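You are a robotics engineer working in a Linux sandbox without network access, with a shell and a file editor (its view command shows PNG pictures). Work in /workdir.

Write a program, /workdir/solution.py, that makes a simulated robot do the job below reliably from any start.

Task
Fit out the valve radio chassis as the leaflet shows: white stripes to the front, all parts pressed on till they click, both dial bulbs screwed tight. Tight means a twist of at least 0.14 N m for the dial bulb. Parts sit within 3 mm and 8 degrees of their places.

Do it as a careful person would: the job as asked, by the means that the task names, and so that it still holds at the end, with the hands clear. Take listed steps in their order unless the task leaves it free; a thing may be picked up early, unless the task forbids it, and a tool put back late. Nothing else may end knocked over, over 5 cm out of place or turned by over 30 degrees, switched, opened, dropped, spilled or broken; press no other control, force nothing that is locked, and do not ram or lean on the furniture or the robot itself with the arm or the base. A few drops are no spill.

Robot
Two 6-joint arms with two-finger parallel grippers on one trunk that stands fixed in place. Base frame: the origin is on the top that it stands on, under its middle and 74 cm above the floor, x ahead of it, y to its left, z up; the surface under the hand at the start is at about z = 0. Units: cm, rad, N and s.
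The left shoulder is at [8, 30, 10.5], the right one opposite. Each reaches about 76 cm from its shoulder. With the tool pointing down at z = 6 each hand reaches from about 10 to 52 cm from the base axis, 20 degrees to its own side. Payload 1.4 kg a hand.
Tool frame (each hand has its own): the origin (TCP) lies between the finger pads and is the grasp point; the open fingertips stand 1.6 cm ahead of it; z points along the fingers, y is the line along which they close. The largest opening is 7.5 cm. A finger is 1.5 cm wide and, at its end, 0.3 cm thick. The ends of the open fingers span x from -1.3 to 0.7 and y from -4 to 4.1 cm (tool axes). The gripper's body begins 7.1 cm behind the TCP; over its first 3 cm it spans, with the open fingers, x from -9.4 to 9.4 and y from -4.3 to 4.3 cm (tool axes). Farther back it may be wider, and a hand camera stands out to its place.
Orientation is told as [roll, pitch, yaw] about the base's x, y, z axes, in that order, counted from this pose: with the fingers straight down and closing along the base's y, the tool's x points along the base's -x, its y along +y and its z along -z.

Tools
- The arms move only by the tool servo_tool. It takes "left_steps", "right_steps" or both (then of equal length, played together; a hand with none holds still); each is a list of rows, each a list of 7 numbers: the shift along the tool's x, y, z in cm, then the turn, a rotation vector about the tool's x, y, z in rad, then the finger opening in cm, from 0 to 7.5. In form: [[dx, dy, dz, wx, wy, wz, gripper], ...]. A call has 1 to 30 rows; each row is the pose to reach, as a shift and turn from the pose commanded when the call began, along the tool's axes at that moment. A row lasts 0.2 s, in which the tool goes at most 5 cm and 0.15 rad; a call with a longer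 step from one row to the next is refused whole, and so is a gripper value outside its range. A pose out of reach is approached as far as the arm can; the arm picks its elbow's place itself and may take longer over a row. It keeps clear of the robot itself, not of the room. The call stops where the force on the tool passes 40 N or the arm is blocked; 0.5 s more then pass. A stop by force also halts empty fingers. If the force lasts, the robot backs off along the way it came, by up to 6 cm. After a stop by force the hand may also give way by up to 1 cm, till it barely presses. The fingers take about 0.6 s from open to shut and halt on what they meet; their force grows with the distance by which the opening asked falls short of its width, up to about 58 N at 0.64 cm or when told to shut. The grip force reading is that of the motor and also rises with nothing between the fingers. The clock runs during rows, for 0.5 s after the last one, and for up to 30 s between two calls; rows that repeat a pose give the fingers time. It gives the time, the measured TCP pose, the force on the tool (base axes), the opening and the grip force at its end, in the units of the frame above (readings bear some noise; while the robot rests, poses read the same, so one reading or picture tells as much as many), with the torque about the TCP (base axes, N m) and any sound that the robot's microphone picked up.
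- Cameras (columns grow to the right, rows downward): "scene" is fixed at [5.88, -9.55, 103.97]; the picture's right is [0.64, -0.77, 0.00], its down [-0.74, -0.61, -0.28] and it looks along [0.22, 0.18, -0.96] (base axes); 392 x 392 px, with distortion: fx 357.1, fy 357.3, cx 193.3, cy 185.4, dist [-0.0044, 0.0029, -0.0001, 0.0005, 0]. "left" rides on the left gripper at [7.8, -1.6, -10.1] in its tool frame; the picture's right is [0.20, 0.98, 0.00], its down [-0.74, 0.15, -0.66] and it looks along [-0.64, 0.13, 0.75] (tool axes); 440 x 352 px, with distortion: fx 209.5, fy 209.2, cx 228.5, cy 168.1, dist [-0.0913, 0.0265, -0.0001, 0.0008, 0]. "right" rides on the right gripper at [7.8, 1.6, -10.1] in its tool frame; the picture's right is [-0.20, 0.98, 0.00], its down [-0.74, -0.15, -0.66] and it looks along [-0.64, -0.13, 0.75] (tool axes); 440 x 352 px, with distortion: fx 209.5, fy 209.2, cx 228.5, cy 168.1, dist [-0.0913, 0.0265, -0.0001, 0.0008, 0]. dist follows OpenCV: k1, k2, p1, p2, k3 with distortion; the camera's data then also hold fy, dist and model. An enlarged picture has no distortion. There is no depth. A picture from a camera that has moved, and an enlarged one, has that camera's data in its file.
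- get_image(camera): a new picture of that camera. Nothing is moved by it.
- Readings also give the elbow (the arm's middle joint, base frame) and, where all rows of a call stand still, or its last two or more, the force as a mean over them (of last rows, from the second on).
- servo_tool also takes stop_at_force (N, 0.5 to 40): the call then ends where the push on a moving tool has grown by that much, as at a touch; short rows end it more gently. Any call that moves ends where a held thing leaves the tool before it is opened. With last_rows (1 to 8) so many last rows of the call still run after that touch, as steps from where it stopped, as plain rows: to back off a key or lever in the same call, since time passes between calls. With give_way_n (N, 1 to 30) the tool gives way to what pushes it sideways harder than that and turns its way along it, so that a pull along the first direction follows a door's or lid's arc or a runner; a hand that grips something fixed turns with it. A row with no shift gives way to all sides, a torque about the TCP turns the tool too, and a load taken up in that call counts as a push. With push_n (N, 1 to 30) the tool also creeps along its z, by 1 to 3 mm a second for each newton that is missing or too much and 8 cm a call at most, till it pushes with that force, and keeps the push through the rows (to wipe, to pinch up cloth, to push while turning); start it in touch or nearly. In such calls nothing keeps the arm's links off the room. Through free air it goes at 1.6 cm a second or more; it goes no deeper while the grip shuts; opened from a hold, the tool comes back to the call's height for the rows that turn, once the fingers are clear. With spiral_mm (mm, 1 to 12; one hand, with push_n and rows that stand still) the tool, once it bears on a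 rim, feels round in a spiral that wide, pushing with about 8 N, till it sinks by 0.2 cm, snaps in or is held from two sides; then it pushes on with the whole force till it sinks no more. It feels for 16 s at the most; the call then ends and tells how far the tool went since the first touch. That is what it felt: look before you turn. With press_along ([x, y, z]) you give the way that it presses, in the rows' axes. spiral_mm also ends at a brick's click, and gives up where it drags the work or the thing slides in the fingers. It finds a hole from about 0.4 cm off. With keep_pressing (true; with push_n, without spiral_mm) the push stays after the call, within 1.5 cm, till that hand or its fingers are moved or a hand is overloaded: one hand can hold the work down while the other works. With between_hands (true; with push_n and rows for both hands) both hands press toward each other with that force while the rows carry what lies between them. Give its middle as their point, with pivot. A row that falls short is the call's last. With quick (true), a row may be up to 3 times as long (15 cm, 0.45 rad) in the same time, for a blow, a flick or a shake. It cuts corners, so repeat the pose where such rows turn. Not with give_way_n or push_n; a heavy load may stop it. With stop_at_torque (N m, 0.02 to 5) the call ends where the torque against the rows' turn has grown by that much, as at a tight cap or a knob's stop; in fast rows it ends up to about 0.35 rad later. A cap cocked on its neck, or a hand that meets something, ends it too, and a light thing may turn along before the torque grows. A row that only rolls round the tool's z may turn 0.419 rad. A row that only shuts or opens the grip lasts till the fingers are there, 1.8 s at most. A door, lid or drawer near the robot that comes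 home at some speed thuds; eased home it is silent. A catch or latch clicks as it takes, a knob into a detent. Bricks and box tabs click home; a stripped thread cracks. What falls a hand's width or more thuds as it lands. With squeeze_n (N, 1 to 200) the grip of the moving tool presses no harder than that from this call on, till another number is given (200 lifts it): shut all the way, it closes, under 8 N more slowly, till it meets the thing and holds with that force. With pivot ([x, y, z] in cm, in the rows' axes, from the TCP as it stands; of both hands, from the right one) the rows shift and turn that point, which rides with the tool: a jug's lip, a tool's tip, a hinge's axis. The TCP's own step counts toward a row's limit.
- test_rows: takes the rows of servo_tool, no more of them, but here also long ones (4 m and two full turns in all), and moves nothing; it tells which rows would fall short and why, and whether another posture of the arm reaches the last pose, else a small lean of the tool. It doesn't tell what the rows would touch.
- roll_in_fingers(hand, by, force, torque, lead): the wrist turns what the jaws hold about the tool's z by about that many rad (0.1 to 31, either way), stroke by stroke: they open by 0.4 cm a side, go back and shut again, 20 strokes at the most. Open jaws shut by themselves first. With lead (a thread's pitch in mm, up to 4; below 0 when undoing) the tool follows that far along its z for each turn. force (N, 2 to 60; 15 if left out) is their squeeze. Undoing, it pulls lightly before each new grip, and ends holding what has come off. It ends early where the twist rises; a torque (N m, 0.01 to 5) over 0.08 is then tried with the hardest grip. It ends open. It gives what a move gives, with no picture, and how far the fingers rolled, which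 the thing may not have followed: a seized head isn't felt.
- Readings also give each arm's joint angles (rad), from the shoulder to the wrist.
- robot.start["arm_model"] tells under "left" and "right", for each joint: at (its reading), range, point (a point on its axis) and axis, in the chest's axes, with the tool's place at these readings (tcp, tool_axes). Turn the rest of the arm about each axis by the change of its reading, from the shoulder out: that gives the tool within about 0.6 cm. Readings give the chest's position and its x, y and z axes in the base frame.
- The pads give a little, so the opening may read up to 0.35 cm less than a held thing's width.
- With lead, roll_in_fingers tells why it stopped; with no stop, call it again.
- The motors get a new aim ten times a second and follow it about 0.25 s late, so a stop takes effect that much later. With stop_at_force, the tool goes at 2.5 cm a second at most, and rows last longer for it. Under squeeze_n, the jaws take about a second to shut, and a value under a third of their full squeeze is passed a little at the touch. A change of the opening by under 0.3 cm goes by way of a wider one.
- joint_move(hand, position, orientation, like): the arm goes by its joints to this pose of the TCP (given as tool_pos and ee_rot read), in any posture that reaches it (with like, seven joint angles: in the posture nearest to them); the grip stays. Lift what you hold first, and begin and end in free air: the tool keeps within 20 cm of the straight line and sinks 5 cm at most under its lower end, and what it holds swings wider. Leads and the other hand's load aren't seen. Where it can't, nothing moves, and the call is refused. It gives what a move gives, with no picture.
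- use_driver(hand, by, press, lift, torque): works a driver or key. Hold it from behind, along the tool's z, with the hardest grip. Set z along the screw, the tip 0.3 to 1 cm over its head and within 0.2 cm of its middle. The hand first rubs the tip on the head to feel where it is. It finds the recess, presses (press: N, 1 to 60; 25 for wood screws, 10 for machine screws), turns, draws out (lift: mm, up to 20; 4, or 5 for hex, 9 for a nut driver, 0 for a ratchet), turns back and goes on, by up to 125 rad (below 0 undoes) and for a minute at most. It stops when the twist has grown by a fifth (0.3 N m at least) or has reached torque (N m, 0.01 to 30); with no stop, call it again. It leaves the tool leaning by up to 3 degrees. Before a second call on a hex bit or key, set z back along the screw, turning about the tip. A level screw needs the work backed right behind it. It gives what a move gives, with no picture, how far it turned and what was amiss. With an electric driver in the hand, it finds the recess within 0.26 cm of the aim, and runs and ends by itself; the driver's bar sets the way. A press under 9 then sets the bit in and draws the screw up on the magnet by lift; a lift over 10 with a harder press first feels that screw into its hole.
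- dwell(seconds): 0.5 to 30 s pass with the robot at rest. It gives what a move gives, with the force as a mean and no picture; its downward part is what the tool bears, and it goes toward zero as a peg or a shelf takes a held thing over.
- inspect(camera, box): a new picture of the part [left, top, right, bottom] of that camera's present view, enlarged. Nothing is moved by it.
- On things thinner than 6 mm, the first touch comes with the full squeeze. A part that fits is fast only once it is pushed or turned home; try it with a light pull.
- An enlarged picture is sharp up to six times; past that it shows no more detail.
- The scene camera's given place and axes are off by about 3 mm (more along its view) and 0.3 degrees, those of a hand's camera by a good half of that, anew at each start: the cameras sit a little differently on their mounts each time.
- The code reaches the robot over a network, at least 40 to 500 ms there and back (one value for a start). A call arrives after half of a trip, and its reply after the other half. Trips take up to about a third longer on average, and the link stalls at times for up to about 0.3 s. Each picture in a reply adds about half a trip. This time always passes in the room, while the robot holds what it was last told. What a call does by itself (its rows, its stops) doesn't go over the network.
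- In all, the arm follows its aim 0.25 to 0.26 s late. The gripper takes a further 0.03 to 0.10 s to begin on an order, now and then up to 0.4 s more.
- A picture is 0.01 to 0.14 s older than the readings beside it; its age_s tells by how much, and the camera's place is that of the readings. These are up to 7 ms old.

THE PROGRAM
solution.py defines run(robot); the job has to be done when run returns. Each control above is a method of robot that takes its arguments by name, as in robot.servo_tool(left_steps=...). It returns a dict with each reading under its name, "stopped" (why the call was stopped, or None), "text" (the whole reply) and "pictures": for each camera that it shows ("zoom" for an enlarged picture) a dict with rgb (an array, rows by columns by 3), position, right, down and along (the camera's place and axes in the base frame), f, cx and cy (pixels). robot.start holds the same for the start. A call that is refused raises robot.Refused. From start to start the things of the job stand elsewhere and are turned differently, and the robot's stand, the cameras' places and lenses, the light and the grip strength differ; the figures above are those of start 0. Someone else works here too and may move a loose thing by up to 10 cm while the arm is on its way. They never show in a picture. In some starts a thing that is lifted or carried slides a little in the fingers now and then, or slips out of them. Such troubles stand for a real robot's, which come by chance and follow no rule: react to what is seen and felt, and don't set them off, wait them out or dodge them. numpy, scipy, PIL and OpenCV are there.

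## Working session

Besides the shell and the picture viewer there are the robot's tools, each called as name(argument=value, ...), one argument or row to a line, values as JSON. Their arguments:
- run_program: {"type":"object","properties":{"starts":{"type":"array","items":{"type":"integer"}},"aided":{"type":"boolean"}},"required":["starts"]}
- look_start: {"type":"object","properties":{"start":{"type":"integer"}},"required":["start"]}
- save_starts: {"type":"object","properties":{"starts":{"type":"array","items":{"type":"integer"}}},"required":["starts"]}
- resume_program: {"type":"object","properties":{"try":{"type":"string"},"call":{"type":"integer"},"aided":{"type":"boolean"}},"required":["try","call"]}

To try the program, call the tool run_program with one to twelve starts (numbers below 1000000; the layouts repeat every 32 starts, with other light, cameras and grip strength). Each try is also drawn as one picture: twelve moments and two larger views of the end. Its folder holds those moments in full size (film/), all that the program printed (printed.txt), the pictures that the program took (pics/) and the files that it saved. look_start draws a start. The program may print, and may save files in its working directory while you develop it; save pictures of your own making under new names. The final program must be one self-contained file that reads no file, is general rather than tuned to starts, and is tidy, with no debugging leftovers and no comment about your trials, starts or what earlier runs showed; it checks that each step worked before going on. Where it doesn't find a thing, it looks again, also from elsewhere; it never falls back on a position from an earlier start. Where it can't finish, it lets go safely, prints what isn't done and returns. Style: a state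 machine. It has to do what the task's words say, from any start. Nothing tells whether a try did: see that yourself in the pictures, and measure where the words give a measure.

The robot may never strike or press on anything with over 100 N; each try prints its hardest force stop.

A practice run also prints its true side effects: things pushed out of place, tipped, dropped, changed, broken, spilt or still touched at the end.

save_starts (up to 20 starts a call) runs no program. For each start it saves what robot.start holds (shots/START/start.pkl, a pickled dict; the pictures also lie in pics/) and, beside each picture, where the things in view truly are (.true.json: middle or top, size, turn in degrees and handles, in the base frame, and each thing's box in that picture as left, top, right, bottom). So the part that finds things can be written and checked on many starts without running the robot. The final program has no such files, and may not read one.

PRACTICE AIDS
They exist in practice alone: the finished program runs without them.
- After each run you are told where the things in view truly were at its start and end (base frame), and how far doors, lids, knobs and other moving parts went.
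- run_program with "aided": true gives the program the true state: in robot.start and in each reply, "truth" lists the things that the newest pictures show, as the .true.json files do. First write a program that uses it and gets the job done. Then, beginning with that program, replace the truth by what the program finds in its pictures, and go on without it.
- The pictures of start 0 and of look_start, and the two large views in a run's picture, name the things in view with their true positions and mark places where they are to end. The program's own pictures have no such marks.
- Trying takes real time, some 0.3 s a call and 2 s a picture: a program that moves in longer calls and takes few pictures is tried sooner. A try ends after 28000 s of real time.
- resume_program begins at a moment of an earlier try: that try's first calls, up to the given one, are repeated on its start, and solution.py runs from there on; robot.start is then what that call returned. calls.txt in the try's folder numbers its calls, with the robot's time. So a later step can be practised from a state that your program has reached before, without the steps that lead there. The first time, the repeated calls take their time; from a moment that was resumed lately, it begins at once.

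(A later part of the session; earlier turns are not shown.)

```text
truly, at the start (base frame, cm): valve radio chassis middle [25.0, 12.0, 4.4], turned -90.0 degrees; red valve middle [23.4, 41.0, 5.8], turned -70.0 degrees; red valve middle [23.4, 34.0, 5.8], turned -115.0 degrees; gold valve middle [29.8, 41.0, 5.8], turned -105.0 degrees; clear glass valve middle [29.8, 34.0, 6.2], turned -60.0 degrees; black valve middle [36.2, 41.0, 6.0], turned -120.0 degrees; green coil middle [57.5, -22.3, 3.1], turned -157.0 degrees; yellow coil middle [43.5, -0.5, 1.5], turned 176.0 degrees; purple coil middle [53.6, -15.7, 3.1], turned 140.0 degrees; screening can middle [42.6, 41.0, 5.6], turned -90.0 degrees; screening can middle [17.0, 41.0, 5.6], turned -90.0 degrees; screening can middle [17.0, 34.0, 5.6], turned -90.0 degrees; blue capacitor middle [40.8, 22.9, 1.5], turned -174.0 degrees; blue capacitor middle [58.1, 40.9, 1.5], turned -27.0 degrees; dial bulb middle [23.0, -10.1, 2.7], turned -89.0 degrees; dial bulb middle [23.1, -17.1, 2.7], turned -89.0 degrees
truly, at the end (base frame, cm): valve radio chassis middle [25.0, 12.0, 4.4], turned -90.0 degrees; red valve middle [23.4, 41.0, 5.8], turned -70.0 degrees; red valve middle [23.4, 34.0, 5.8], turned -115.0 degrees; gold valve middle [29.8, 41.0, 5.8], turned -105.0 degrees; clear glass valve middle [29.8, 34.0, 6.2], turned -60.0 degrees; black valve middle [36.2, 41.0, 6.0], turned -120.0 degrees; green coil middle [57.5, -22.3, 3.1], turned -157.0 degrees; yellow coil middle [43.5, -0.5, 1.5], turned 176.0 degrees; purple coil middle [53.6, -15.7, 3.1], turned 140.0 degrees; screening can middle [42.6, 41.0, 5.6], turned -90.0 degrees; screening can middle [17.0, 41.0, 5.6], turned -90.0 degrees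; screening can middle [17.0, 34.0, 5.6], turned -90.0 degrees; blue capacitor middle [40.8, 22.9, 1.5], turned -174.0 degrees; blue capacitor middle [58.1, 40.9, 1.5], turned -27.0 degrees; dial bulb middle [23.0, -10.1, 2.7], turned -89.0 degrees; dial bulb middle [23.1, -17.1, 2.7], turned -89.0 degrees
Traceback (most recent call last):
  File "solution.py", line 2560, in run
    try: f.run()
         ~~~~~^^
  File "solution.py", line 1873, in run
    state = getattr(self, state.name.lower())()
  File "solution.py", line 2512, in g
    r=f(s,*a,**k); after(s,r,*a,**k); return r
  File "solution.py", line 2552, in g
    try: return f(s)
                ~^^^
  File "solution.py", line 2283, in grip
    self.come_down(arm.solve(part.T @ grips.tools[number])[0], grips.openings[number])
    ~~~~~~~~~~~~~~^^^^^^^^^^^^^^^^^^^^^^^^^^^^^^^^^^^^^^^^^^^^^^^^^^^^^^^^^^^^^^^^^^^^
  File "solution.py", line 2512, in g
    r=f(s,*a,**k); after(s,r,*a,**k); return r
  File "solution.py", line 1937, in come_down
    arm.glide(dense(rungs[first:last + 1], 0.018), 0.22)
    ~~~~~~~~~^^^^^^^^^^^^^^^^^^^^^^^^^^^^^^^^^^^^^^^^^^^
  File "solution.py", line 2512, in g
    r=f(s,*a,**k); after(s,r,*a,**k); return r
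  File "solution.py", line 1250, in glide
    self.follow(self.leading(path, push * np.linspace(0, 1, len(path))[1:] ** 2, point), speed, rest=rest)
                ~~~~~~~~~~~~^^^^^^^^^^^^^^^^^^^^^^^^^^^^^^^^^^^^^^^^^^^^^^^^^^^^^^^^^^^
  File "solution.py", line 1245, in leading
    aims.append(q + lead + self.give(q, point, push))
                           ~~~~~~~~~^^^^^^^^^^^^^^^^
  File "solution.py", line 1259, in give
    return np.cross(axes, point[..., None, :] - points)[..., 2] * -push / 100 / STIFFNESS
                          ~~~~~^^^^^^^^^^^^^^
TypeError: 'NoneType' object is not subscriptable

start 23: the program crashed; ended at 173 s after 56 calls; force stops 0; side effects: none; picture: runs/023_start23/film.png
truly, at the start (base frame, cm): valve radio chassis middle [27.8, 12.5, 4.4], turned -90.0 degrees; red valve middle [28.1, 41.5, 5.8], turned -68.0 degrees; red valve middle [28.3, 34.5, 5.8], turned -113.0 degrees; gold valve middle [34.5, 41.7, 5.8], turned -103.0 degrees; clear glass valve middle [34.7, 34.7, 6.2], turned -58.0 degrees; black valve middle [40.9, 41.9, 6.0], turned -118.0 degrees; green coil middle [41.8, -22.3, 3.1], turned 121.0 degrees; yellow coil middle [43.8, 1.9, 3.1], turned 152.0 degrees; purple coil middle [49.9, 1.6, 3.1], turned -126.0 degrees; screening can middle [47.3, 42.0, 5.6], turned -88.0 degrees; screening can middle [21.9, 34.3, 5.6], turned -88.0 degrees; blue capacitor middle [10.5, 13.0, 1.5], turned 176.0 degrees; blue capacitor middle [47.7, 17.2, 1.5], turned -169.0 degrees; brown fluted knob middle [34.5, -11.3, 3.0], turned -106.0 degrees; brown fluted knob middle [24.4, -17.4, 3.0], turned 124.0 degrees; black fluted knob middle [41.0, -15.6, 3.0], turned 165.0 degrees
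truly, at the end (base frame, cm): valve radio chassis middle [27.8, 12.5, 4.4], turned -90.0 degrees; red valve middle [28.1, 41.5, 5.8], turned -68.0 degrees; red valve middle [28.3, 34.5, 5.8], turned -113.0 degrees; gold valve middle [34.5, 41.7, 5.8], turned -103.0 degrees; clear glass valve middle [34.7, 34.7, 6.2], turned -58.0 degrees; black valve middle [40.9, 41.9, 6.0], turned -118.0 degrees; green coil middle [41.8, -22.3, 3.1], turned 121.0 degrees; purple coil middle [49.9, 1.6, 3.1], turned -126.0 degrees; screening can middle [47.3, 42.0, 5.6], turned -88.0 degrees; screening can middle [21.7, 41.3, 5.6], turned -88.0 degrees; screening can middle [21.9, 34.3, 5.6], turned -88.0 degrees; blue capacitor middle [10.5, 13.0, 1.5], turned 176.0 degrees; blue capacitor middle [47.7, 17.2, 1.5], turned -169.0 degrees; dial bulb middle [28.4, -10.0, 2.7], turned -90.0 degrees; dial bulb middle [28.4, -17.0, 2.7], turned -90.0 degrees; brown fluted knob middle [34.5, -11.3, 3.0], turned -106.0 degrees
Traceback (most recent call last):
  File "solution.py", line 2560, in run
    try: f.run()
         ~~~~~^^
  File "solution.py", line 1873, in run
    state = getattr(self, state.name.lower())()
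  File "solution.py", line 2512, in g
    r=f(s,*a,**k); after(s,r,*a,**k); return r
  File "solution.py", line 2552, in g
    try: return f(s)
                ~^^^
  File "solution.py", line 2283, in grip
    self.come_down(arm.solve(part.T @ grips.tools[number])[0], grips.openings[number])
    ~~~~~~~~~~~~~~^^^^^^^^^^^^^^^^^^^^^^^^^^^^^^^^^^^^^^^^^^^^^^^^^^^^^^^^^^^^^^^^^^^^
  File "solution.py", line 2512, in g
    r=f(s,*a,**k); after(s,r,*a,**k); return r
  File "solution.py", line 1937, in come_down
    arm.glide(dense(rungs[first:last + 1], 0.018), 0.22)
    ~~~~~~~~~^^^^^^^^^^^^^^^^^^^^^^^^^^^^^^^^^^^^^^^^^^^
  File "solution.py", line 2512, in g
    r=f(s,*a,**k); after(s,r,*a,**k); return r
  File "solution.py", line 1250, in glide
    self.follow(self.leading(path, push * np.linspace(0, 1, len(path))[1:] ** 2, point), speed, rest=rest)
                ~~~~~~~~~~~~^^^^^^^^^^^^^^^^^^^^^^^^^^^^^^^^^^^^^^^^^^^^^^^^^^^^^^^^^^^
  File "solution.py", line 1245, in leading
    aims.append(q + lead + self.give(q, point, push))
                           ~~~~~~~~~^^^^^^^^^^^^^^^^
  File "solution.py", line 1259, in give
    return np.cross(axes, point[..., None, :] - points)[..., 2] * -push / 100 / STIFFNESS
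                          ~~~~~^^^^^^^^^^^^^^
TypeError: 'NoneType' object is not subscriptable

start 24: the program crashed; ended at 173 s after 58 calls; force stops 0; side effects: none; picture: runs/023_start24/film.png
truly, at the start (base frame, cm): valve radio chassis middle [29.7, 12.6, 4.4], turned -91.0 degrees; red valve middle [28.4, 41.0, 5.8], turned -70.0 degrees; red valve middle [28.4, 34.0, 5.8], turned -115.0 degrees; gold valve middle [34.8, 41.0, 5.8], turned -105.0 degrees; clear glass valve middle [34.8, 34.0, 6.2], turned -60.0 degrees; black valve middle [41.2, 41.0, 6.0], turned -120.0 degrees; green coil middle [45.4, 6.7, 3.1], turned 1.0 degrees; yellow coil middle [48.7, -21.9, 3.1], turned -117.0 degrees; purple coil middle [40.8, -22.6, 3.1], turned 172.0 degrees; screening can middle [47.6, 41.0, 5.6], turned -90.0 degrees; screening can middle [22.0, 41.0, 5.6], turned -90.0 degrees; screening can middle [22.0, 34.0, 5.6], turned -90.0 degrees; blue capacitor middle [50.8, 27.1, 1.5], turned -31.0 degrees; blue capacitor middle [47.8, 20.6, 1.5], turned 49.0 degrees; dial bulb middle [28.4, -10.0, 2.7], turned -90.0 degrees; dial bulb middle [28.4, -17.0, 2.7], turned -90.0 degrees
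truly, at the end (base frame, cm): valve radio chassis middle [29.7, 12.6, 4.4], turned -91.0 degrees; red valve middle [28.4, 41.0, 5.8], turned -70.0 degrees; red valve middle [28.4, 34.0, 5.8], turned -115.0 degrees; gold valve middle [34.8, 41.0, 5.8], turned -105.0 degrees; clear glass valve middle [34.8, 34.0, 6.2], turned -60.0 degrees; black valve middle [41.2, 41.0, 6.0], turned -120.0 degrees; green coil middle [45.4, 6.7, 3.1], turned 1.0 degrees; yellow coil middle [48.7, -21.9, 3.1], turned -117.0 degrees; purple coil middle [40.8, -22.6, 3.1], turned 172.0 degrees; screening can middle [47.6, 41.0, 5.6], turned -90.0 degrees; screening can middle [22.0, 41.0, 5.6], turned -90.0 degrees; screening can middle [22.0, 34.0, 5.6], turned -90.0 degrees; blue capacitor middle [50.8, 27.1, 1.5], turned -31.0 degrees; blue capacitor middle [47.8, 20.6, 1.5], turned 49.0 degrees; dial bulb middle [28.4, -10.0, 2.7], turned -90.0 degrees; dial bulb middle [28.4, -17.0, 2.7], turned -90.0 degrees
Traceback (most recent call last):
  File "solution.py", line 2560, in run
    try: f.run()
         ~~~~~^^
  File "solution.py", line 1873, in run
    state = getattr(self, state.name.lower())()
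  File "solution.py", line 2512, in g
    r=f(s,*a,**k); after(s,r,*a,**k); return r
  File "solution.py", line 2552, in g
    try: return f(s)
                ~^^^
  File "solution.py", line 2283, in grip
    self.come_down(arm.solve(part.T @ grips.tools[number])[0], grips.openings[number])
    ~~~~~~~~~~~~~~^^^^^^^^^^^^^^^^^^^^^^^^^^^^^^^^^^^^^^^^^^^^^^^^^^^^^^^^^^^^^^^^^^^^
  File "solution.py", line 2512, in g
    r=f(s,*a,**k); after(s,r,*a,**k); return r
  File "solution.py", line 1937, in come_down
    arm.glide(dense(rungs[first:last + 1], 0.018), 0.22)
    ~~~~~~~~~^^^^^^^^^^^^^^^^^^^^^^^^^^^^^^^^^^^^^^^^^^^
  File "solution.py", line 2512, in g
    r=f(s,*a,**k); after(s,r,*a,**k); return r
  File "solution.py", line 1250, in glide
    self.follow(self.leading(path, push * np.linspace(0, 1, len(path))[1:] ** 2, point), speed, rest=rest)
                ~~~~~~~~~~~~^^^^^^^^^^^^^^^^^^^^^^^^^^^^^^^^^^^^^^^^^^^^^^^^^^^^^^^^^^^
  File "solution.py", line 1245, in leading
    aims.append(q + lead + self.give(q, point, push))
                           ~~~~~~~~~^^^^^^^^^^^^^^^^
  File "solution.py", line 1259, in give
    return np.cross(axes, point[..., None, :] - points)[..., 2] * -push / 100 / STIFFNESS
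                          ~~~~~^^^^^^^^^^^^^^
TypeError: 'NoneType' object is not subscriptable

start 26: the program crashed; ended at 201 s after 58 calls; force stops 0; side effects: none; picture: runs/023_start26/film.png
truly, at the start (base frame, cm): valve radio chassis middle [30.0, 32.0, 4.4], turned -90.0 degrees; red valve middle [28.4, 61.0, 5.8], turned -70.0 degrees; red valve middle [28.4, 54.0, 5.8], turned -115.0 degrees; gold valve middle [34.8, 61.0, 5.8], turned -105.0 degrees; clear glass valve middle [34.8, 54.0, 6.2], turned -60.0 degrees; black valve middle [41.2, 61.0, 6.0], turned -120.0 degrees; green coil middle [47.6, 9.9, 3.6], turned -65.0 degrees; yellow coil middle [40.7, 10.3, 3.6], turned 173.0 degrees; purple coil middle [47.1, 24.9, 3.1], turned -58.0 degrees; screening can middle [47.6, 61.0, 5.6], turned -90.0 degrees; screening can middle [22.0, 61.0, 5.6], turned -90.0 degrees; screening can middle [22.0, 54.0, 5.6], turned -90.0 degrees; blue capacitor middle [46.9, 43.9, 1.5], turned -73.0 degrees; blue capacitor middle [8.1, 44.9, 1.5], turned -94.0 degrees; dial bulb middle [28.4, 3.0, 2.7], turned -90.0 degrees; brown fluted knob middle [22.0, 10.0, 3.0], turned -90.0 degrees
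truly, at the end (base frame, cm): valve radio chassis middle [30.0, 32.0, 4.4], turned -90.0 degrees; red valve middle [28.4, 61.0, 5.8], turned -70.0 degrees; red valve middle [28.4, 54.0, 5.8], turned -115.0 degrees; gold valve middle [34.8, 61.0, 5.8], turned -105.0 degrees; clear glass valve middle [34.8, 54.0, 6.2], turned -60.0 degrees; black valve middle [41.2, 61.0, 6.0], turned -120.0 degrees; green coil middle [47.6, 9.9, 3.6], turned -65.0 degrees; yellow coil middle [40.7, 10.3, 3.6], turned 173.0 degrees; purple coil middle [47.1, 24.9, 3.1], turned -58.0 degrees; screening can middle [47.6, 61.0, 5.6], turned -90.0 degrees; screening can middle [22.0, 61.0, 5.6], turned -90.0 degrees; screening can middle [22.0, 54.0, 5.6], turned -90.0 degrees; blue capacitor middle [46.9, 43.9, 1.5], turned -73.0 degrees; blue capacitor middle [8.1, 44.9, 1.5], turned -94.0 degrees; dial bulb middle [28.4, 10.0, 2.7], turned -90.0 degrees; dial bulb middle [28.4, 3.0, 2.7], turned -90.0 degrees
Traceback (most recent call last):
  File "solution.py", line 2560, in run
    try: f.run()
         ~~~~~^^
  File "solution.py", line 1873, in run
    state = getattr(self, state.name.lower())()
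  File "solution.py", line 2512, in g
    r=f(s,*a,**k); after(s,r,*a,**k); return r
  File "solution.py", line 2552, in g
    try: return f(s)
                ~^^^
  File "solution.py", line 2283, in grip
    self.come_down(arm.solve(part.T @ grips.tools[number])[0], grips.openings[number])
    ~~~~~~~~~~~~~~^^^^^^^^^^^^^^^^^^^^^^^^^^^^^^^^^^^^^^^^^^^^^^^^^^^^^^^^^^^^^^^^^^^^
  File "solution.py", line 2512, in g
    r=f(s,*a,**k); after(s,r,*a,**k); return r
  File "solution.py", line 1937, in come_down
    arm.glide(dense(rungs[first:last + 1], 0.018), 0.22)
    ~~~~~~~~~^^^^^^^^^^^^^^^^^^^^^^^^^^^^^^^^^^^^^^^^^^^
  File "solution.py", line 2512, in g
    r=f(s,*a,**k); after(s,r,*a,**k); return r
  File "solution.py", line 1250, in glide
    self.follow(self.leading(path, push * np.linspace(0, 1, len(path))[1:] ** 2, point), speed, rest=rest)
                ~~~~~~~~~~~~^^^^^^^^^^^^^^^^^^^^^^^^^^^^^^^^^^^^^^^^^^^^^^^^^^^^^^^^^^^
  File "solution.py", line 1245, in leading
    aims.append(q + lead + self.give(q, point, push))
                           ~~~~~~~~~^^^^^^^^^^^^^^^^
  File "solution.py", line 1259, in give
    return np.cross(axes, point[..., None, :] - points)[..., 2] * -push / 100 / STIFFNESS
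                          ~~~~~^^^^^^^^^^^^^^
TypeError: 'NoneType' object is not subscriptable

start 27: the program crashed; ended at 215 s after 64 calls; force stops 0; side effects: none; picture: runs/023_start27/film.png
truly, at the start (base frame, cm): valve radio chassis middle [26.3, 12.1, 4.4], turned -90.0 degrees; red valve middle [28.1, 41.1, 5.8], turned -72.0 degrees; red valve middle [27.9, 34.1, 5.8], turned -117.0 degrees; gold valve middle [34.5, 40.9, 5.8], turned -107.0 degrees; clear glass valve middle [34.3, 33.9, 6.2], turned -62.0 degrees; black valve middle [40.9, 40.7, 6.0], turned -122.0 degrees; green coil middle [55.9, -24.2, 3.1], turned -75.0 degrees; yellow coil middle [44.5, -22.7, 3.1], turned -2.0 degrees; purple coil middle [42.8, 12.7, 3.1], turned 141.0 degrees; screening can middle [47.3, 40.5, 5.6], turned -92.0 degrees; screening can middle [21.7, 41.4, 5.6], turned -92.0 degrees; screening can middle [21.5, 34.4, 5.6], turned -92.0 degrees; blue capacitor middle [43.4, 21.6, 1.5], turned -124.0 degrees; blue capacitor middle [43.2, 3.4, 1.5], turned 147.0 degrees; dial bulb middle [28.4, -10.0, 2.7], turned -90.0 degrees; dial bulb middle [28.4, -17.0, 2.7], turned -90.0 degrees
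truly, at the end (base frame, cm): valve radio chassis middle [26.3, 12.1, 4.4], turned -90.0 degrees; red valve middle [28.1, 41.1, 5.8], turned -72.0 degrees; red valve middle [27.9, 34.1, 5.8], turned -117.0 degrees; gold valve middle [34.5, 40.9, 5.8], turned -107.0 degrees; clear glass valve middle [34.3, 33.9, 6.2], turned -62.0 degrees; black valve middle [40.9, 40.7, 6.0], turned -122.0 degrees; green coil middle [55.9, -24.2, 3.1], turned -75.0 degrees; yellow coil middle [44.5, -22.7, 3.1], turned -2.0 degrees; purple coil middle [42.8, 12.7, 3.1], turned 141.0 degrees; screening can middle [47.3, 40.5, 5.6], turned -92.0 degrees; screening can middle [21.7, 41.4, 5.6], turned -92.0 degrees; screening can middle [21.5, 34.4, 5.6], turned -92.0 degrees; blue capacitor middle [43.4, 21.6, 1.5], turned -124.0 degrees; blue capacitor middle [43.2, 3.4, 1.5], turned 147.0 degrees; dial bulb middle [28.4, -10.0, 2.7], turned -90.0 degrees; dial bulb middle [28.4, -17.0, 2.7], turned -90.0 degrees
Traceback (most recent call last):
  File "solution.py", line 2560, in run
    try: f.run()
         ~~~~~^^
  File "solution.py", line 1873, in run
    state = getattr(self, state.name.lower())()
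  File "solution.py", line 2512, in g
    r=f(s,*a,**k); after(s,r,*a,**k); return r
  File "solution.py", line 2552, in g
    try: return f(s)
                ~^^^
  File "solution.py", line 2283, in grip
    self.come_down(arm.solve(part.T @ grips.tools[number])[0], grips.openings[number])
    ~~~~~~~~~~~~~~^^^^^^^^^^^^^^^^^^^^^^^^^^^^^^^^^^^^^^^^^^^^^^^^^^^^^^^^^^^^^^^^^^^^
  File "solution.py", line 2512, in g
    r=f(s,*a,**k); after(s,r,*a,**k); return r
  File "solution.py", line 1937, in come_down
    arm.glide(dense(rungs[first:last + 1], 0.018), 0.22)
    ~~~~~~~~~^^^^^^^^^^^^^^^^^^^^^^^^^^^^^^^^^^^^^^^^^^^
  File "solution.py", line 2512, in g
    r=f(s,*a,**k); after(s,r,*a,**k); return r
  File "solution.py", line 1250, in glide
    self.follow(self.leading(path, push * np.linspace(0, 1, len(path))[1:] ** 2, point), speed, rest=rest)
                ~~~~~~~~~~~~^^^^^^^^^^^^^^^^^^^^^^^^^^^^^^^^^^^^^^^^^^^^^^^^^^^^^^^^^^^
  File "solution.py", line 1245, in leading
    aims.append(q + lead + self.give(q, point, push))
                           ~~~~~~~~~^^^^^^^^^^^^^^^^
  File "solution.py", line 1259, in give
    return np.cross(axes, point[..., None, :] - points)[..., 2] * -push / 100 / STIFFNESS
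                          ~~~~~^^^^^^^^^^^^^^
TypeError: 'NoneType' object is not subscriptable

start 28: the program crashed; ended at 177 s after 54 calls; force stops 0; side effects: none; picture: runs/023_start28/film.png
truly, at the start (base frame, cm): valve radio chassis middle [25.0, 12.0, 4.4], turned -90.0 degrees; red valve middle [23.4, 34.0, 5.8], turned -115.0 degrees; gold valve middle [29.8, 41.0, 5.8], turned -105.0 degrees; clear glass valve middle [29.8, 34.0, 6.2], turned -60.0 degrees; black valve middle [36.2, 41.0, 6.0], turned -120.0 degrees; green coil middle [55.1, -14.6, 3.1], turned 60.0 degrees; yellow coil middle [38.4, -22.2, 3.1], turned 163.0 degrees; purple coil middle [39.9, 16.0, 3.1], turned 138.0 degrees; screening can middle [42.6, 41.0, 5.6], turned -90.0 degrees; screening can middle [17.0, 41.0, 5.6], turned -90.0 degrees; screening can middle [17.0, 34.0, 5.6], turned -90.0 degrees; blue capacitor middle [41.9, 27.6, 1.5], turned 99.0 degrees; blue capacitor middle [39.5, 21.7, 1.5], turned -28.0 degrees; dial bulb middle [23.0, -9.3, 2.7], turned -90.0 degrees; dial bulb middle [23.0, -16.3, 2.7], turned -90.0 degrees; brown fluted knob middle [16.6, -9.3, 3.0], turned -90.0 degrees
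truly, at the end (base frame, cm): valve radio chassis middle [25.0, 12.0, 4.4], turned -90.0 degrees; red valve middle [23.4, 41.0, 5.8], turned -70.0 degrees; red valve middle [23.4, 34.0, 5.8], turned -115.0 degrees; gold valve middle [29.8, 41.0, 5.8], turned -105.0 degrees; clear glass valve middle [29.8, 34.0, 6.2], turned -60.0 degrees; black valve middle [36.2, 41.0, 6.0], turned -120.0 degrees; green coil middle [55.1, -14.6, 3.1], turned 60.0 degrees; yellow coil middle [38.4, -22.2, 3.1], turned 163.0 degrees; purple coil middle [39.9, 16.0, 3.1], turned 138.0 degrees; screening can middle [42.6, 41.0, 5.6], turned -90.0 degrees; screening can middle [17.0, 41.0, 5.6], turned -90.0 degrees; screening can middle [17.0, 34.0, 5.6], turned -90.0 degrees; blue capacitor middle [41.9, 27.6, 1.5], turned 99.0 degrees; blue capacitor middle [39.5, 21.7, 1.5], turned -28.0 degrees; dial bulb middle [23.0, -9.3, 2.7], turned -90.0 degrees; dial bulb middle [23.0, -16.3, 2.7], turned -90.0 degrees
Traceback (most recent call last):
  File "solution.py", line 2560, in run
    try: f.run()
         ~~~~~^^
  File "solution.py", line 1873, in run
    state = getattr(self, state.name.lower())()
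  File "solution.py", line 2512, in g
    r=f(s,*a,**k); after(s,r,*a,**k); return r
  File "solution.py", line 2552, in g
    try: return f(s)
                ~^^^
  File "solution.py", line 2283, in grip
    self.come_down(arm.solve(part.T @ grips.tools[number])[0], grips.openings[number])
    ~~~~~~~~~~~~~~^^^^^^^^^^^^^^^^^^^^^^^^^^^^^^^^^^^^^^^^^^^^^^^^^^^^^^^^^^^^^^^^^^^^
  File "solution.py", line 2512, in g
    r=f(s,*a,**k); after(s,r,*a,**k); return r
  File "solution.py", line 1937, in come_down
    arm.glide(dense(rungs[first:last + 1], 0.018), 0.22)
    ~~~~~~~~~^^^^^^^^^^^^^^^^^^^^^^^^^^^^^^^^^^^^^^^^^^^
  File "solution.py", line 2512, in g
    r=f(s,*a,**k); after(s,r,*a,**k); return r
  File "solution.py", line 1250, in glide
    self.follow(self.leading(path, push * np.linspace(0, 1, len(path))[1:] ** 2, point), speed, rest=rest)
                ~~~~~~~~~~~~^^^^^^^^^^^^^^^^^^^^^^^^^^^^^^^^^^^^^^^^^^^^^^^^^^^^^^^^^^^
  File "solution.py", line 1245, in leading
    aims.append(q + lead + self.give(q, point, push))
                           ~~~~~~~~~^^^^^^^^^^^^^^^^
  File "solution.py", line 1259, in give
    return np.cross(axes, point[..., None, :] - points)[..., 2] * -push / 100 / STIFFNESS
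                          ~~~~~^^^^^^^^^^^^^^
TypeError: 'NoneType' object is not subscriptable

start 29: the program crashed; ended at 187 s after 57 calls; force stops 0; side effects: none; picture: runs/023_start29/film.png
truly, at the start (base frame, cm): valve radio chassis middle [30.0, 12.0, 4.4], turned -90.0 degrees; red valve middle [29.2, 40.9, 5.8], turned -70.0 degrees; red valve middle [29.2, 33.9, 5.8], turned -115.0 degrees; gold valve middle [35.6, 40.8, 5.8], turned -105.0 degrees; clear glass valve middle [35.6, 33.8, 6.2], turned -60.0 degrees; black valve middle [42.0, 40.8, 6.0], turned -120.0 degrees; green coil middle [49.6, 10.5, 3.1], turned -97.0 degrees; yellow coil middle [56.9, -15.2, 3.1], turned 100.0 degrees; purple coil middle [10.1, -5.3, 3.1], turned -79.0 degrees; screening can middle [48.4, 40.8, 5.6], turned -90.0 degrees; screening can middle [22.8, 40.9, 5.6], turned -90.0 degrees; screening can middle [22.8, 33.9, 5.6], turned -90.0 degrees; blue capacitor middle [13.3, 17.7, 1.5], turned 165.0 degrees; blue capacitor middle [47.4, 24.1, 1.5], turned 111.0 degrees; dial bulb middle [29.0, -9.3, 2.7], turned -90.0 degrees; dial bulb middle [29.0, -16.3, 2.7], turned -90.0 degrees
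truly, at the end (base frame, cm): valve radio chassis middle [30.0, 12.0, 4.4], turned -90.0 degrees; red valve middle [29.2, 40.9, 5.8], turned -70.0 degrees; red valve middle [29.2, 33.9, 5.8], turned -115.0 degrees; gold valve middle [35.6, 40.8, 5.8], turned -105.0 degrees; clear glass valve middle [35.6, 33.8, 6.2], turned -60.0 degrees; black valve middle [42.0, 40.8, 6.0], turned -120.0 degrees; green coil middle [49.6, 10.5, 3.1], turned -97.0 degrees; yellow coil middle [56.9, -15.2, 3.1], turned 100.0 degrees; purple coil middle [10.1, -5.3, 3.1], turned -79.0 degrees; screening can middle [48.4, 40.8, 5.6], turned -90.0 degrees; screening can middle [22.8, 40.9, 5.6], turned -90.0 degrees; screening can middle [22.8, 33.9, 5.6], turned -90.0 degrees; blue capacitor middle [13.3, 17.7, 1.5], turned 165.0 degrees; blue capacitor middle [47.4, 24.1, 1.5], turned 111.0 degrees; dial bulb middle [29.0, -9.3, 2.7], turned -90.0 degrees; brown fluted knob middle [22.6, -9.3, 3.0], turned -90.0 degrees
Traceback (most recent call last):
  File "solution.py", line 2560, in run
    try: f.run()
         ~~~~~^^
  File "solution.py", line 1873, in run
    state = getattr(self, state.name.lower())()
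  File "solution.py", line 2512, in g
    r=f(s,*a,**k); after(s,r,*a,**k); return r
  File "solution.py", line 2552, in g
    try: return f(s)
                ~^^^
  File "solution.py", line 2283, in grip
    self.come_down(arm.solve(part.T @ grips.tools[number])[0], grips.openings[number])
    ~~~~~~~~~~~~~~^^^^^^^^^^^^^^^^^^^^^^^^^^^^^^^^^^^^^^^^^^^^^^^^^^^^^^^^^^^^^^^^^^^^
  File "solution.py", line 2512, in g
    r=f(s,*a,**k); after(s,r,*a,**k); return r
  File "solution.py", line 1937, in come_down
    arm.glide(dense(rungs[first:last + 1], 0.018), 0.22)
    ~~~~~~~~~^^^^^^^^^^^^^^^^^^^^^^^^^^^^^^^^^^^^^^^^^^^
  File "solution.py", line 2512, in g
    r=f(s,*a,**k); after(s,r,*a,**k); return r
  File "solution.py", line 1250, in glide
    self.follow(self.leading(path, push * np.linspace(0, 1, len(path))[1:] ** 2, point), speed, rest=rest)
                ~~~~~~~~~~~~^^^^^^^^^^^^^^^^^^^^^^^^^^^^^^^^^^^^^^^^^^^^^^^^^^^^^^^^^^^
  File "solution.py", line 1245, in leading
    aims.append(q + lead + self.give(q, point, push))
                           ~~~~~~~~~^^^^^^^^^^^^^^^^
  File "solution.py", line 1259, in give
    return np.cross(axes, point[..., None, :] - points)[..., 2] * -push / 100 / STIFFNESS
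                          ~~~~~^^^^^^^^^^^^^^
TypeError: 'NoneType' object is not subscriptable

start 30: the program crashed; ended at 207 s after 64 calls; force stops 0; side effects: none; picture: runs/023_start30/film.png
truly, at the start (base frame, cm): valve radio chassis middle [30.0, 12.0, 4.4], turned -90.0 degrees; red valve middle [26.5, 40.8, 5.8], turned -68.0 degrees; red valve middle [26.8, 33.8, 5.8], turned -113.0 degrees; gold valve middle [32.9, 41.1, 5.8], turned -103.0 degrees; clear glass valve middle [33.2, 34.1, 6.2], turned -58.0 degrees; black valve middle [39.3, 41.3, 6.0], turned -118.0 degrees; green coil middle [58.7, -14.2, 3.1], turned 32.0 degrees; purple coil middle [49.3, -4.6, 1.5], turned 174.0 degrees; screening can middle [45.7, 41.6, 5.6], turned -88.0 degrees; screening can middle [20.1, 40.6, 5.6], turned -88.0 degrees; screening can middle [20.4, 33.6, 5.6], turned -88.0 degrees; blue capacitor middle [44.1, 22.3, 1.5], turned -177.0 degrees; blue capacitor middle [50.9, 5.9, 1.5], turned -154.0 degrees; dial bulb middle [28.5, -11.0, 2.7], turned -89.0 degrees; dial bulb middle [28.6, -18.0, 2.7], turned -89.0 degrees; brown fluted knob middle [32.9, -19.3, 3.0], turned 44.0 degrees
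truly, at the end (base frame, cm): valve radio chassis middle [30.0, 12.0, 4.4], turned -90.0 degrees; red valve middle [26.5, 40.8, 5.8], turned -68.0 degrees; red valve middle [26.8, 33.8, 5.8], turned -113.0 degrees; gold valve middle [32.9, 41.1, 5.8], turned -103.0 degrees; clear glass valve middle [33.2, 34.1, 6.2], turned -58.0 degrees; black valve middle [39.3, 41.3, 6.0], turned -118.0 degrees; green coil middle [58.7, -14.2, 3.1], turned 32.0 degrees; purple coil middle [49.3, -4.6, 1.5], turned 174.0 degrees; screening can middle [45.7, 41.6, 5.6], turned -88.0 degrees; screening can middle [20.1, 40.6, 5.6], turned -88.0 degrees; screening can middle [20.4, 33.6, 5.6], turned -88.0 degrees; blue capacitor middle [44.1, 22.3, 1.5], turned -177.0 degrees; blue capacitor middle [50.9, 5.9, 1.5], turned -154.0 degrees; dial bulb middle [28.5, -11.0, 2.7], turned -89.0 degrees; dial bulb middle [28.6, -18.0, 2.7], turned -89.0 degrees; brown fluted knob middle [32.9, -19.3, 3.0], turned 44.0 degrees
Traceback (most recent call last):
  File "solution.py", line 2560, in run
    try: f.run()
         ~~~~~^^
  File "solution.py", line 1873, in run
    state = getattr(self, state.name.lower())()
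  File "solution.py", line 2512, in g
    r=f(s,*a,**k); after(s,r,*a,**k); return r
  File "solution.py", line 2552, in g
    try: return f(s)
                ~^^^
  File "solution.py", line 2283, in grip
    self.come_down(arm.solve(part.T @ grips.tools[number])[0], grips.openings[number])
    ~~~~~~~~~~~~~~^^^^^^^^^^^^^^^^^^^^^^^^^^^^^^^^^^^^^^^^^^^^^^^^^^^^^^^^^^^^^^^^^^^^
  File "solution.py", line 2512, in g
    r=f(s,*a,**k); after(s,r,*a,**k); return r
  File "solution.py", line 1937, in come_down
    arm.glide(dense(rungs[first:last + 1], 0.018), 0.22)
    ~~~~~~~~~^^^^^^^^^^^^^^^^^^^^^^^^^^^^^^^^^^^^^^^^^^^
  File "solution.py", line 2512, in g
    r=f(s,*a,**k); after(s,r,*a,**k); return r
  File "solution.py", line 1250, in glide
    self.follow(self.leading(path, push * np.linspace(0, 1, len(path))[1:] ** 2, point), speed, rest=rest)
                ~~~~~~~~~~~~^^^^^^^^^^^^^^^^^^^^^^^^^^^^^^^^^^^^^^^^^^^^^^^^^^^^^^^^^^^
  File "solution.py", line 1245, in leading
    aims.append(q + lead + self.give(q, point, push))
                           ~~~~~~~~~^^^^^^^^^^^^^^^^
  File "solution.py", line 1259, in give
    return np.cross(axes, point[..., None, :] - points)[..., 2] * -push / 100 / STIFFNESS
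                          ~~~~~^^^^^^^^^^^^^^
TypeError: 'NoneType' object is not subscriptable

start 31: the program crashed; ended at 173 s after 54 calls; force stops 0; side effects: none; picture: runs/023_start31/film.png
truly, at the start (base frame, cm): valve radio chassis middle [29.7, 21.7, 4.4], turned -88.0 degrees; red valve middle [26.7, 51.8, 5.8], turned -71.0 degrees; red valve middle [26.5, 44.8, 5.8], turned -116.0 degrees; gold valve middle [33.1, 51.6, 5.8], turned -106.0 degrees; clear glass valve middle [32.9, 44.6, 6.2], turned -61.0 degrees; black valve middle [39.5, 51.4, 6.0], turned -121.0 degrees; green coil middle [44.8, 14.6, 3.1], turned -10.0 degrees; yellow coil middle [48.2, 8.8, 3.1], turned 169.0 degrees; purple coil middle [40.6, -0.2, 3.6], turned -80.0 degrees; screening can middle [45.9, 51.3, 5.6], turned -91.0 degrees; screening can middle [20.3, 51.9, 5.6], turned -91.0 degrees; screening can middle [20.1, 44.9, 5.6], turned -91.0 degrees; blue capacitor middle [55.4, 51.1, 1.5], turned -179.0 degrees; blue capacitor middle [47.2, 24.4, 1.5], turned -87.0 degrees; dial bulb middle [27.8, -0.1, 2.7], turned -90.0 degrees; dial bulb middle [27.7, -7.1, 2.7], turned -90.0 degrees
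truly, at the end (base frame, cm): valve radio chassis middle [29.7, 21.7, 4.4], turned -88.0 degrees; red valve middle [26.7, 51.8, 5.8], turned -71.0 degrees; red valve middle [26.5, 44.8, 5.8], turned -116.0 degrees; gold valve middle [33.1, 51.6, 5.8], turned -106.0 degrees; clear glass valve middle [32.9, 44.6, 6.2], turned -61.0 degrees; black valve middle [39.5, 51.4, 6.0], turned -121.0 degrees; green coil middle [44.8, 14.6, 3.1], turned -10.0 degrees; yellow coil middle [48.2, 8.8, 3.1], turned 169.0 degrees; purple coil middle [40.6, -0.2, 3.6], turned -80.0 degrees; screening can middle [45.9, 51.3, 5.6], turned -91.0 degrees; screening can middle [20.3, 51.9, 5.6], turned -91.0 degrees; screening can middle [20.1, 44.9, 5.6], turned -91.0 degrees; blue capacitor middle [55.4, 51.1, 1.5], turned -179.0 degrees; blue capacitor middle [47.2, 24.4, 1.5], turned -87.0 degrees; dial bulb middle [27.8, -0.1, 2.7], turned -90.0 degrees; dial bulb middle [27.7, -7.1, 2.7], turned -90.0 degrees
Traceback (most recent call last):
  File "solution.py", line 2560, in run
    try: f.run()
         ~~~~~^^
  File "solution.py", line 1873, in run
    state = getattr(self, state.name.lower())()
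  File "solution.py", line 2512, in g
    r=f(s,*a,**k); after(s,r,*a,**k); return r
  File "solution.py", line 2552, in g
    try: return f(s)
                ~^^^
  File "solution.py", line 2283, in grip
    self.come_down(arm.solve(part.T @ grips.tools[number])[0], grips.openings[number])
    ~~~~~~~~~~~~~~^^^^^^^^^^^^^^^^^^^^^^^^^^^^^^^^^^^^^^^^^^^^^^^^^^^^^^^^^^^^^^^^^^^^
  File "solution.py", line 2512, in g
    r=f(s,*a,**k); after(s,r,*a,**k); return r
  File "solution.py", line 1937, in come_down
    arm.glide(dense(rungs[first:last + 1], 0.018), 0.22)
    ~~~~~~~~~^^^^^^^^^^^^^^^^^^^^^^^^^^^^^^^^^^^^^^^^^^^
  File "solution.py", line 2512, in g
    r=f(s,*a,**k); after(s,r,*a,**k); return r
  File "solution.py", line 1250, in glide
    self.follow(self.leading(path, push * np.linspace(0, 1, len(path))[1:] ** 2, point), speed, rest=rest)
                ~~~~~~~~~~~~^^^^^^^^^^^^^^^^^^^^^^^^^^^^^^^^^^^^^^^^^^^^^^^^^^^^^^^^^^^
  File "solution.py", line 1245, in leading
    aims.append(q + lead + self.give(q, point, push))
                           ~~~~~~~~~^^^^^^^^^^^^^^^^
  File "solution.py", line 1259, in give
    return np.cross(axes, point[..., None, :] - points)[..., 2] * -push / 100 / STIFFNESS
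                          ~~~~~^^^^^^^^^^^^^^
TypeError: 'NoneType' object is not subscriptable
```

```bash
cd /workdir; grep -n "def give" -A28 src/*.py; grep -n "give(" src/*.py; cat exp/x.py; cat exp/dbg.py | head -120
```

```text
src/d_arm.py:386:    def give(self, q, point, push):
src/d_arm.py-387-        """How far the soft joints give way when a point on the hand pushes down so hard."""
src/d_arm.py-388-        _, points, axes = arm_chain(self.side, q)
src/d_arm.py-389-        return np.cross(axes, point[..., None, :] - points)[..., 2] * -push / 100 / STIFFNESS
src/d_arm.py-390-
src/d_arm.py-391-    def grip(self, opening, squeeze=200):
src/d_arm.py-392-        self.play([self.aim] * 3, opening, squeeze_n=squeeze)
src/d_arm.py:375:            aims.append(q + lead + self.give(q, point, push))
src/d_arm.py:386:    def give(self, q, point, push):
src/g_plan.py:69:                    gaps[:, -1] = np.minimum(gaps[:, -1], arm.guard(q + arm.give(q, places[place, :3, 3], push)))
src/h_job.py:518:                arm.follow([q + arm.give(q, self.target()[:3, 3], push)], 0.2, rest=2)
MOST_MISHAPS=14


# ---- development logging
import pickle,time,sys
np.set_printoptions(precision=2,suppress=True,linewidth=190)
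OUT=open('out.txt','w',buffering=1); LOGF=open('log.pk','wb'); NOW=dict(clock=0,n=0,state='',view=None,truth=None,call=0)
def say(*a): print(*a,file=OUT)
def dump(**d): pickle.dump(d,LOGF); LOGF.flush()
def deg(d): return np.asarray(d)*[1,1,1,57.3,57.3,57.3]
def snapshot(f):
    b=f.bench
    return dict(chassis=b.chassis,furniture=[(FURNITURE.index(t.kind),t.T) for t in b.furniture],parts=[(t.kind.name,t.T,t.fitted) for t in b.parts],
                arms=[dict(errors=a.errors,doubt=a.doubt,joints=a.joints,gain=a.gain,width=a.width) for a in f.arms])
def flush_view():
    if NOW['view']:
        v,d=NOW['view']; NOW['view']=None
        dump(name=d.pop('state'),png=cv2.imencode('.png',v.rgb)[1],camera=v.camera,focal=v.focal,centre=v.centre,dist=v.dist,blockers=v.blockers.bodies,gain=v.gain,**d)
class Spy:
    def __init__(s,robot): s.robot=robot; s.start=robot.start; s.Refused=robot.Refused
    def __getattr__(s,name):
        def call(**kw):
            flush_view(); r=getattr(s.robot,name)(**kw); NOW['call']+=1; NOW['clock']=r.get('clock',NOW['clock'])
            if name in('get_image','inspect'): NOW['truth']=r.get('truth')
            extra=[l for l in r['text'].split('\n') if l and not l.startswith(('clock','left_','right_','chest','pictur','left joints','right joints','truth'))] if name not in('get_image','inspect','test_rows') else 0
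            if 'left_joint angles' in r: dump(name='call',call=NOW['call'],what=name,state=NOW['state'],kw=kw,r={k:v for k,v in r.items() if k not in('pictures','truth','text')})
            extra=extra and [l for l in extra if 'joints allow' not in l and 'stops so far' not in l]
            if extra: say('      !',NOW['clock'],extra)
            return r
        return call
_look=Arm.look
def look(s,*a,**k):
    v=_look(s,*a,**k); NOW['n']+=1; NOW['view']=(v,dict(state=NOW['state'],n=NOW['n'],side=s.side,joints=s.joints,truth=NOW['truth'],fits=[])); return v
Arm.look=look
_learn=Arm.learn
def learn(s,fit,T,*a):
    say('      learn %.2f n%d s%.1f'%(fit.score,fit.count,fit.surprise),deg(difference(fit.T,T))); return _learn(s,fit,T,*a)
Arm.learn=learn
_route=route
def route(arm,room,goal,*a):
    r=_route(arm,room,goal,*a)
    if r is None: say('      no route',arm.side,arm.joints,goal); dump(name='noroute',side=arm.side,joints=arm.joints,goal=goal,args=a,errors=arm.errors,room=room.__dict__)
    return r
_sc=Fitter.sight_chassis
def sc(s,*a,**k):
    r=_sc(s,*a,**k)
    if not r: say('      chassis not seen, view',NOW['n'])
    return r
Fitter.sight_chassis=sc
def tilt(T): return np.degrees([np.arctan2(T[1,0],T[0,0]),np.arccos(np.clip(T[2,2],-1,1))])
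def wrap(cls,name,after):
    f=getattr(cls,name)
    def g(s,*a,**k):
        r=f(s,*a,**k); after(s,r,*a,**k); return r
    setattr(cls,name,g)
def off(s):
    d=deg(difference(s.arm.hand()@s.hold,s.target())); return 'off %s F %s w %.2f'%(d,s.arm.force,s.arm.width)
wrap(Fitter,'lower',lambda s,r,*a,**k: say('    lower',np.array(a),off(s)) if len(a)>1 else 0)
wrap(Fitter,'align',lambda s,r,*a: say('    align',np.array(a),off(s)))
wrap(Fitter,'stir',lambda s,r,*a: say('    stir',np.array(a),off(s)))
wrap(Fitter,'sight_load',lambda s,r,v: (say('    load',deg(difference(s.hold,s.first_hold))),NOW['view'] and NOW['view'][1]['fits'].append((s.part.kind.name,s.arm.hand()@s.hold))))
wrap(Fitter,'sight_thing',lambda s,r,t,*a: (say('    thing',t.kind.name,r,t.T[:3,3],tilt(t.T)),NOW['view'] and NOW['view'][1]['fits'].append((t.kind.name,t.T))))
wrap(Fitter,'sight_chassis',lambda s,r,*a: NOW['view'] and NOW['view'][1]['fits'].append(('chassis',s.bench.chassis)))
wrap(Fitter,'follow_chassis',lambda s,r: say('    follow chassis',r,s.bench.chassis[:3,3]))
wrap(Fitter,'sits',lambda s,r,v,w: (say('    sits',r),NOW['view'] and NOW['view'][1]['fits'].append((s.part.kind.name,s.part.T))))
wrap(Fitter,'plan_for',lambda s,r,part,seat: say('    plan',part.kind.name,'cost %.2f'%r.cost,'stops' if r.stops else 'direct',len(r.starts.cost),len(r.seats.cost)))
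wrap(Fitter,'approach',lambda s,r: say('    pick',s.arm.side,s.grip_number,'of',len(s.course.grips.exact),'z',(s.part.T@s.course.grips.tools[s.grip_number])[:3,2]))
wrap(Fitter,'carry',lambda s,r: say('    goal',s.seated,s.plank and s.plank.kind.name,s.target()[:3,3],tilt(s.target()),'q',s.arm.joints))
wrap(Fitter,'come_down',lambda s,r,q,o: say('    down',deg(difference(s.arm.hand(),s.arm.hand(q))),s.arm.force))
wrap(Fitter,'press',lambda s,r: say('    pressed',s.arm.snapped,off(s)))
wrap(Fitter,'check',lambda s,r: s.task.done or say('    FAILED',s.task.kind.name))
wrap(Fitter,'survey',lambda s,r: [say('    found',t.kind.name,t.T[:3,3],tilt(t.T)) for t in s.bench.things()])
wrap(Arm,'grip',lambda s,r,*a: say('    grip',a,s.width))
wrap(Arm,'glide',lambda s,r,path,speed,push=0,*a,**k: say('    twist %.2f'%s.twist,'z %.2f'%s.hand()[2,3]) if NOW['state']=='screw' and push else 0)
_fit_shape=fit_shape
def fit_shape(shape,*a,**k):
    r=_fit_shape(shape,*a,**k); who=sys._getframe(1).f_code.co_name
    if who in('sight_load','sits'): say('      %s %.2f n%d s%.1f'%(who,r.score,r.count,r.surprise),deg(difference(r.T,a[0])))
    return r
_search_shape=search_shape
def search_shape(shape,*a,**k):
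    r=_search_shape(shape,*a,**k); who=sys._getframe(1).f_code.co_name
    if who!='sight_chassis' or r.score<.33 or r.surprise>2.3: say('      search %s %.2f n%d s%.1f'%(who,r.score,r.count,r.surprise),'view',NOW['n'])
    return r
_stripe_turn=stripe_turn
def stripe_turn(*a):
    r=_stripe_turn(*a); say('    stripe',r,'view',NOW['n']); return r
def spy_state(name):
    f=getattr(Fitter,name)
    def g(s):
        NOW['state']=name; task=getattr(s,'task',None)
        say('%s %s t%.0f call %d view %d cpu %.0f'%(name.upper(),task.kind.name if task else '',NOW['clock'],NOW['call'],NOW['n'],time.process_time()))
        if name in('choose','finish','search'): flush_view(); dump(name='snap',state=name,call=NOW['call'],**snapshot(s))
        try: return f(s)
        except Exception as e: say('   ##',repr(e)); raise
    setattr(Fitter,name,g)
for st in State:
    if hasattr(Fitter,st.name.lower()): spy_state(st.name.lower())
def run(robot):
    f=Fitter(Spy(robot)); import os; n=int(os.getcwd().split('start')[-1])
    if n in ONLY: f.tasks=[t for t in f.tasks if any(w in t.kind.name for w in ONLY[n].split())]
    try: f.run()
    finally: flush_view()
MOST_MISHAPS=10; ONLY={}
wrap(Arm,'allowed',lambda s,r,q: say('    allowed',r,'%.1f'%guard_gap(s.side,q),q) if guard_gap(s.side,q)<=1 else 0)
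wrap(Fitter,'release',lambda s,r: say('    DONE',s.task.kind.name) if s.task.done else 0)
wrap(Fitter,'screw',lambda s,r: say('    DONE',s.task.kind.name) if s.task.done else 0)
wrap(Fitter,'grip',lambda s,r: say('    lifted F',s.arm.force))
wrap(Fitter,'search',lambda s,r: say('    missing',[k.name for k in set(KIT) if s.bench.missing(k)]))
_pins_side=pins_side
def pins_side(*a):
    r=_pins_side(*a); say('    pins',r,'view',NOW['n']); return r
```

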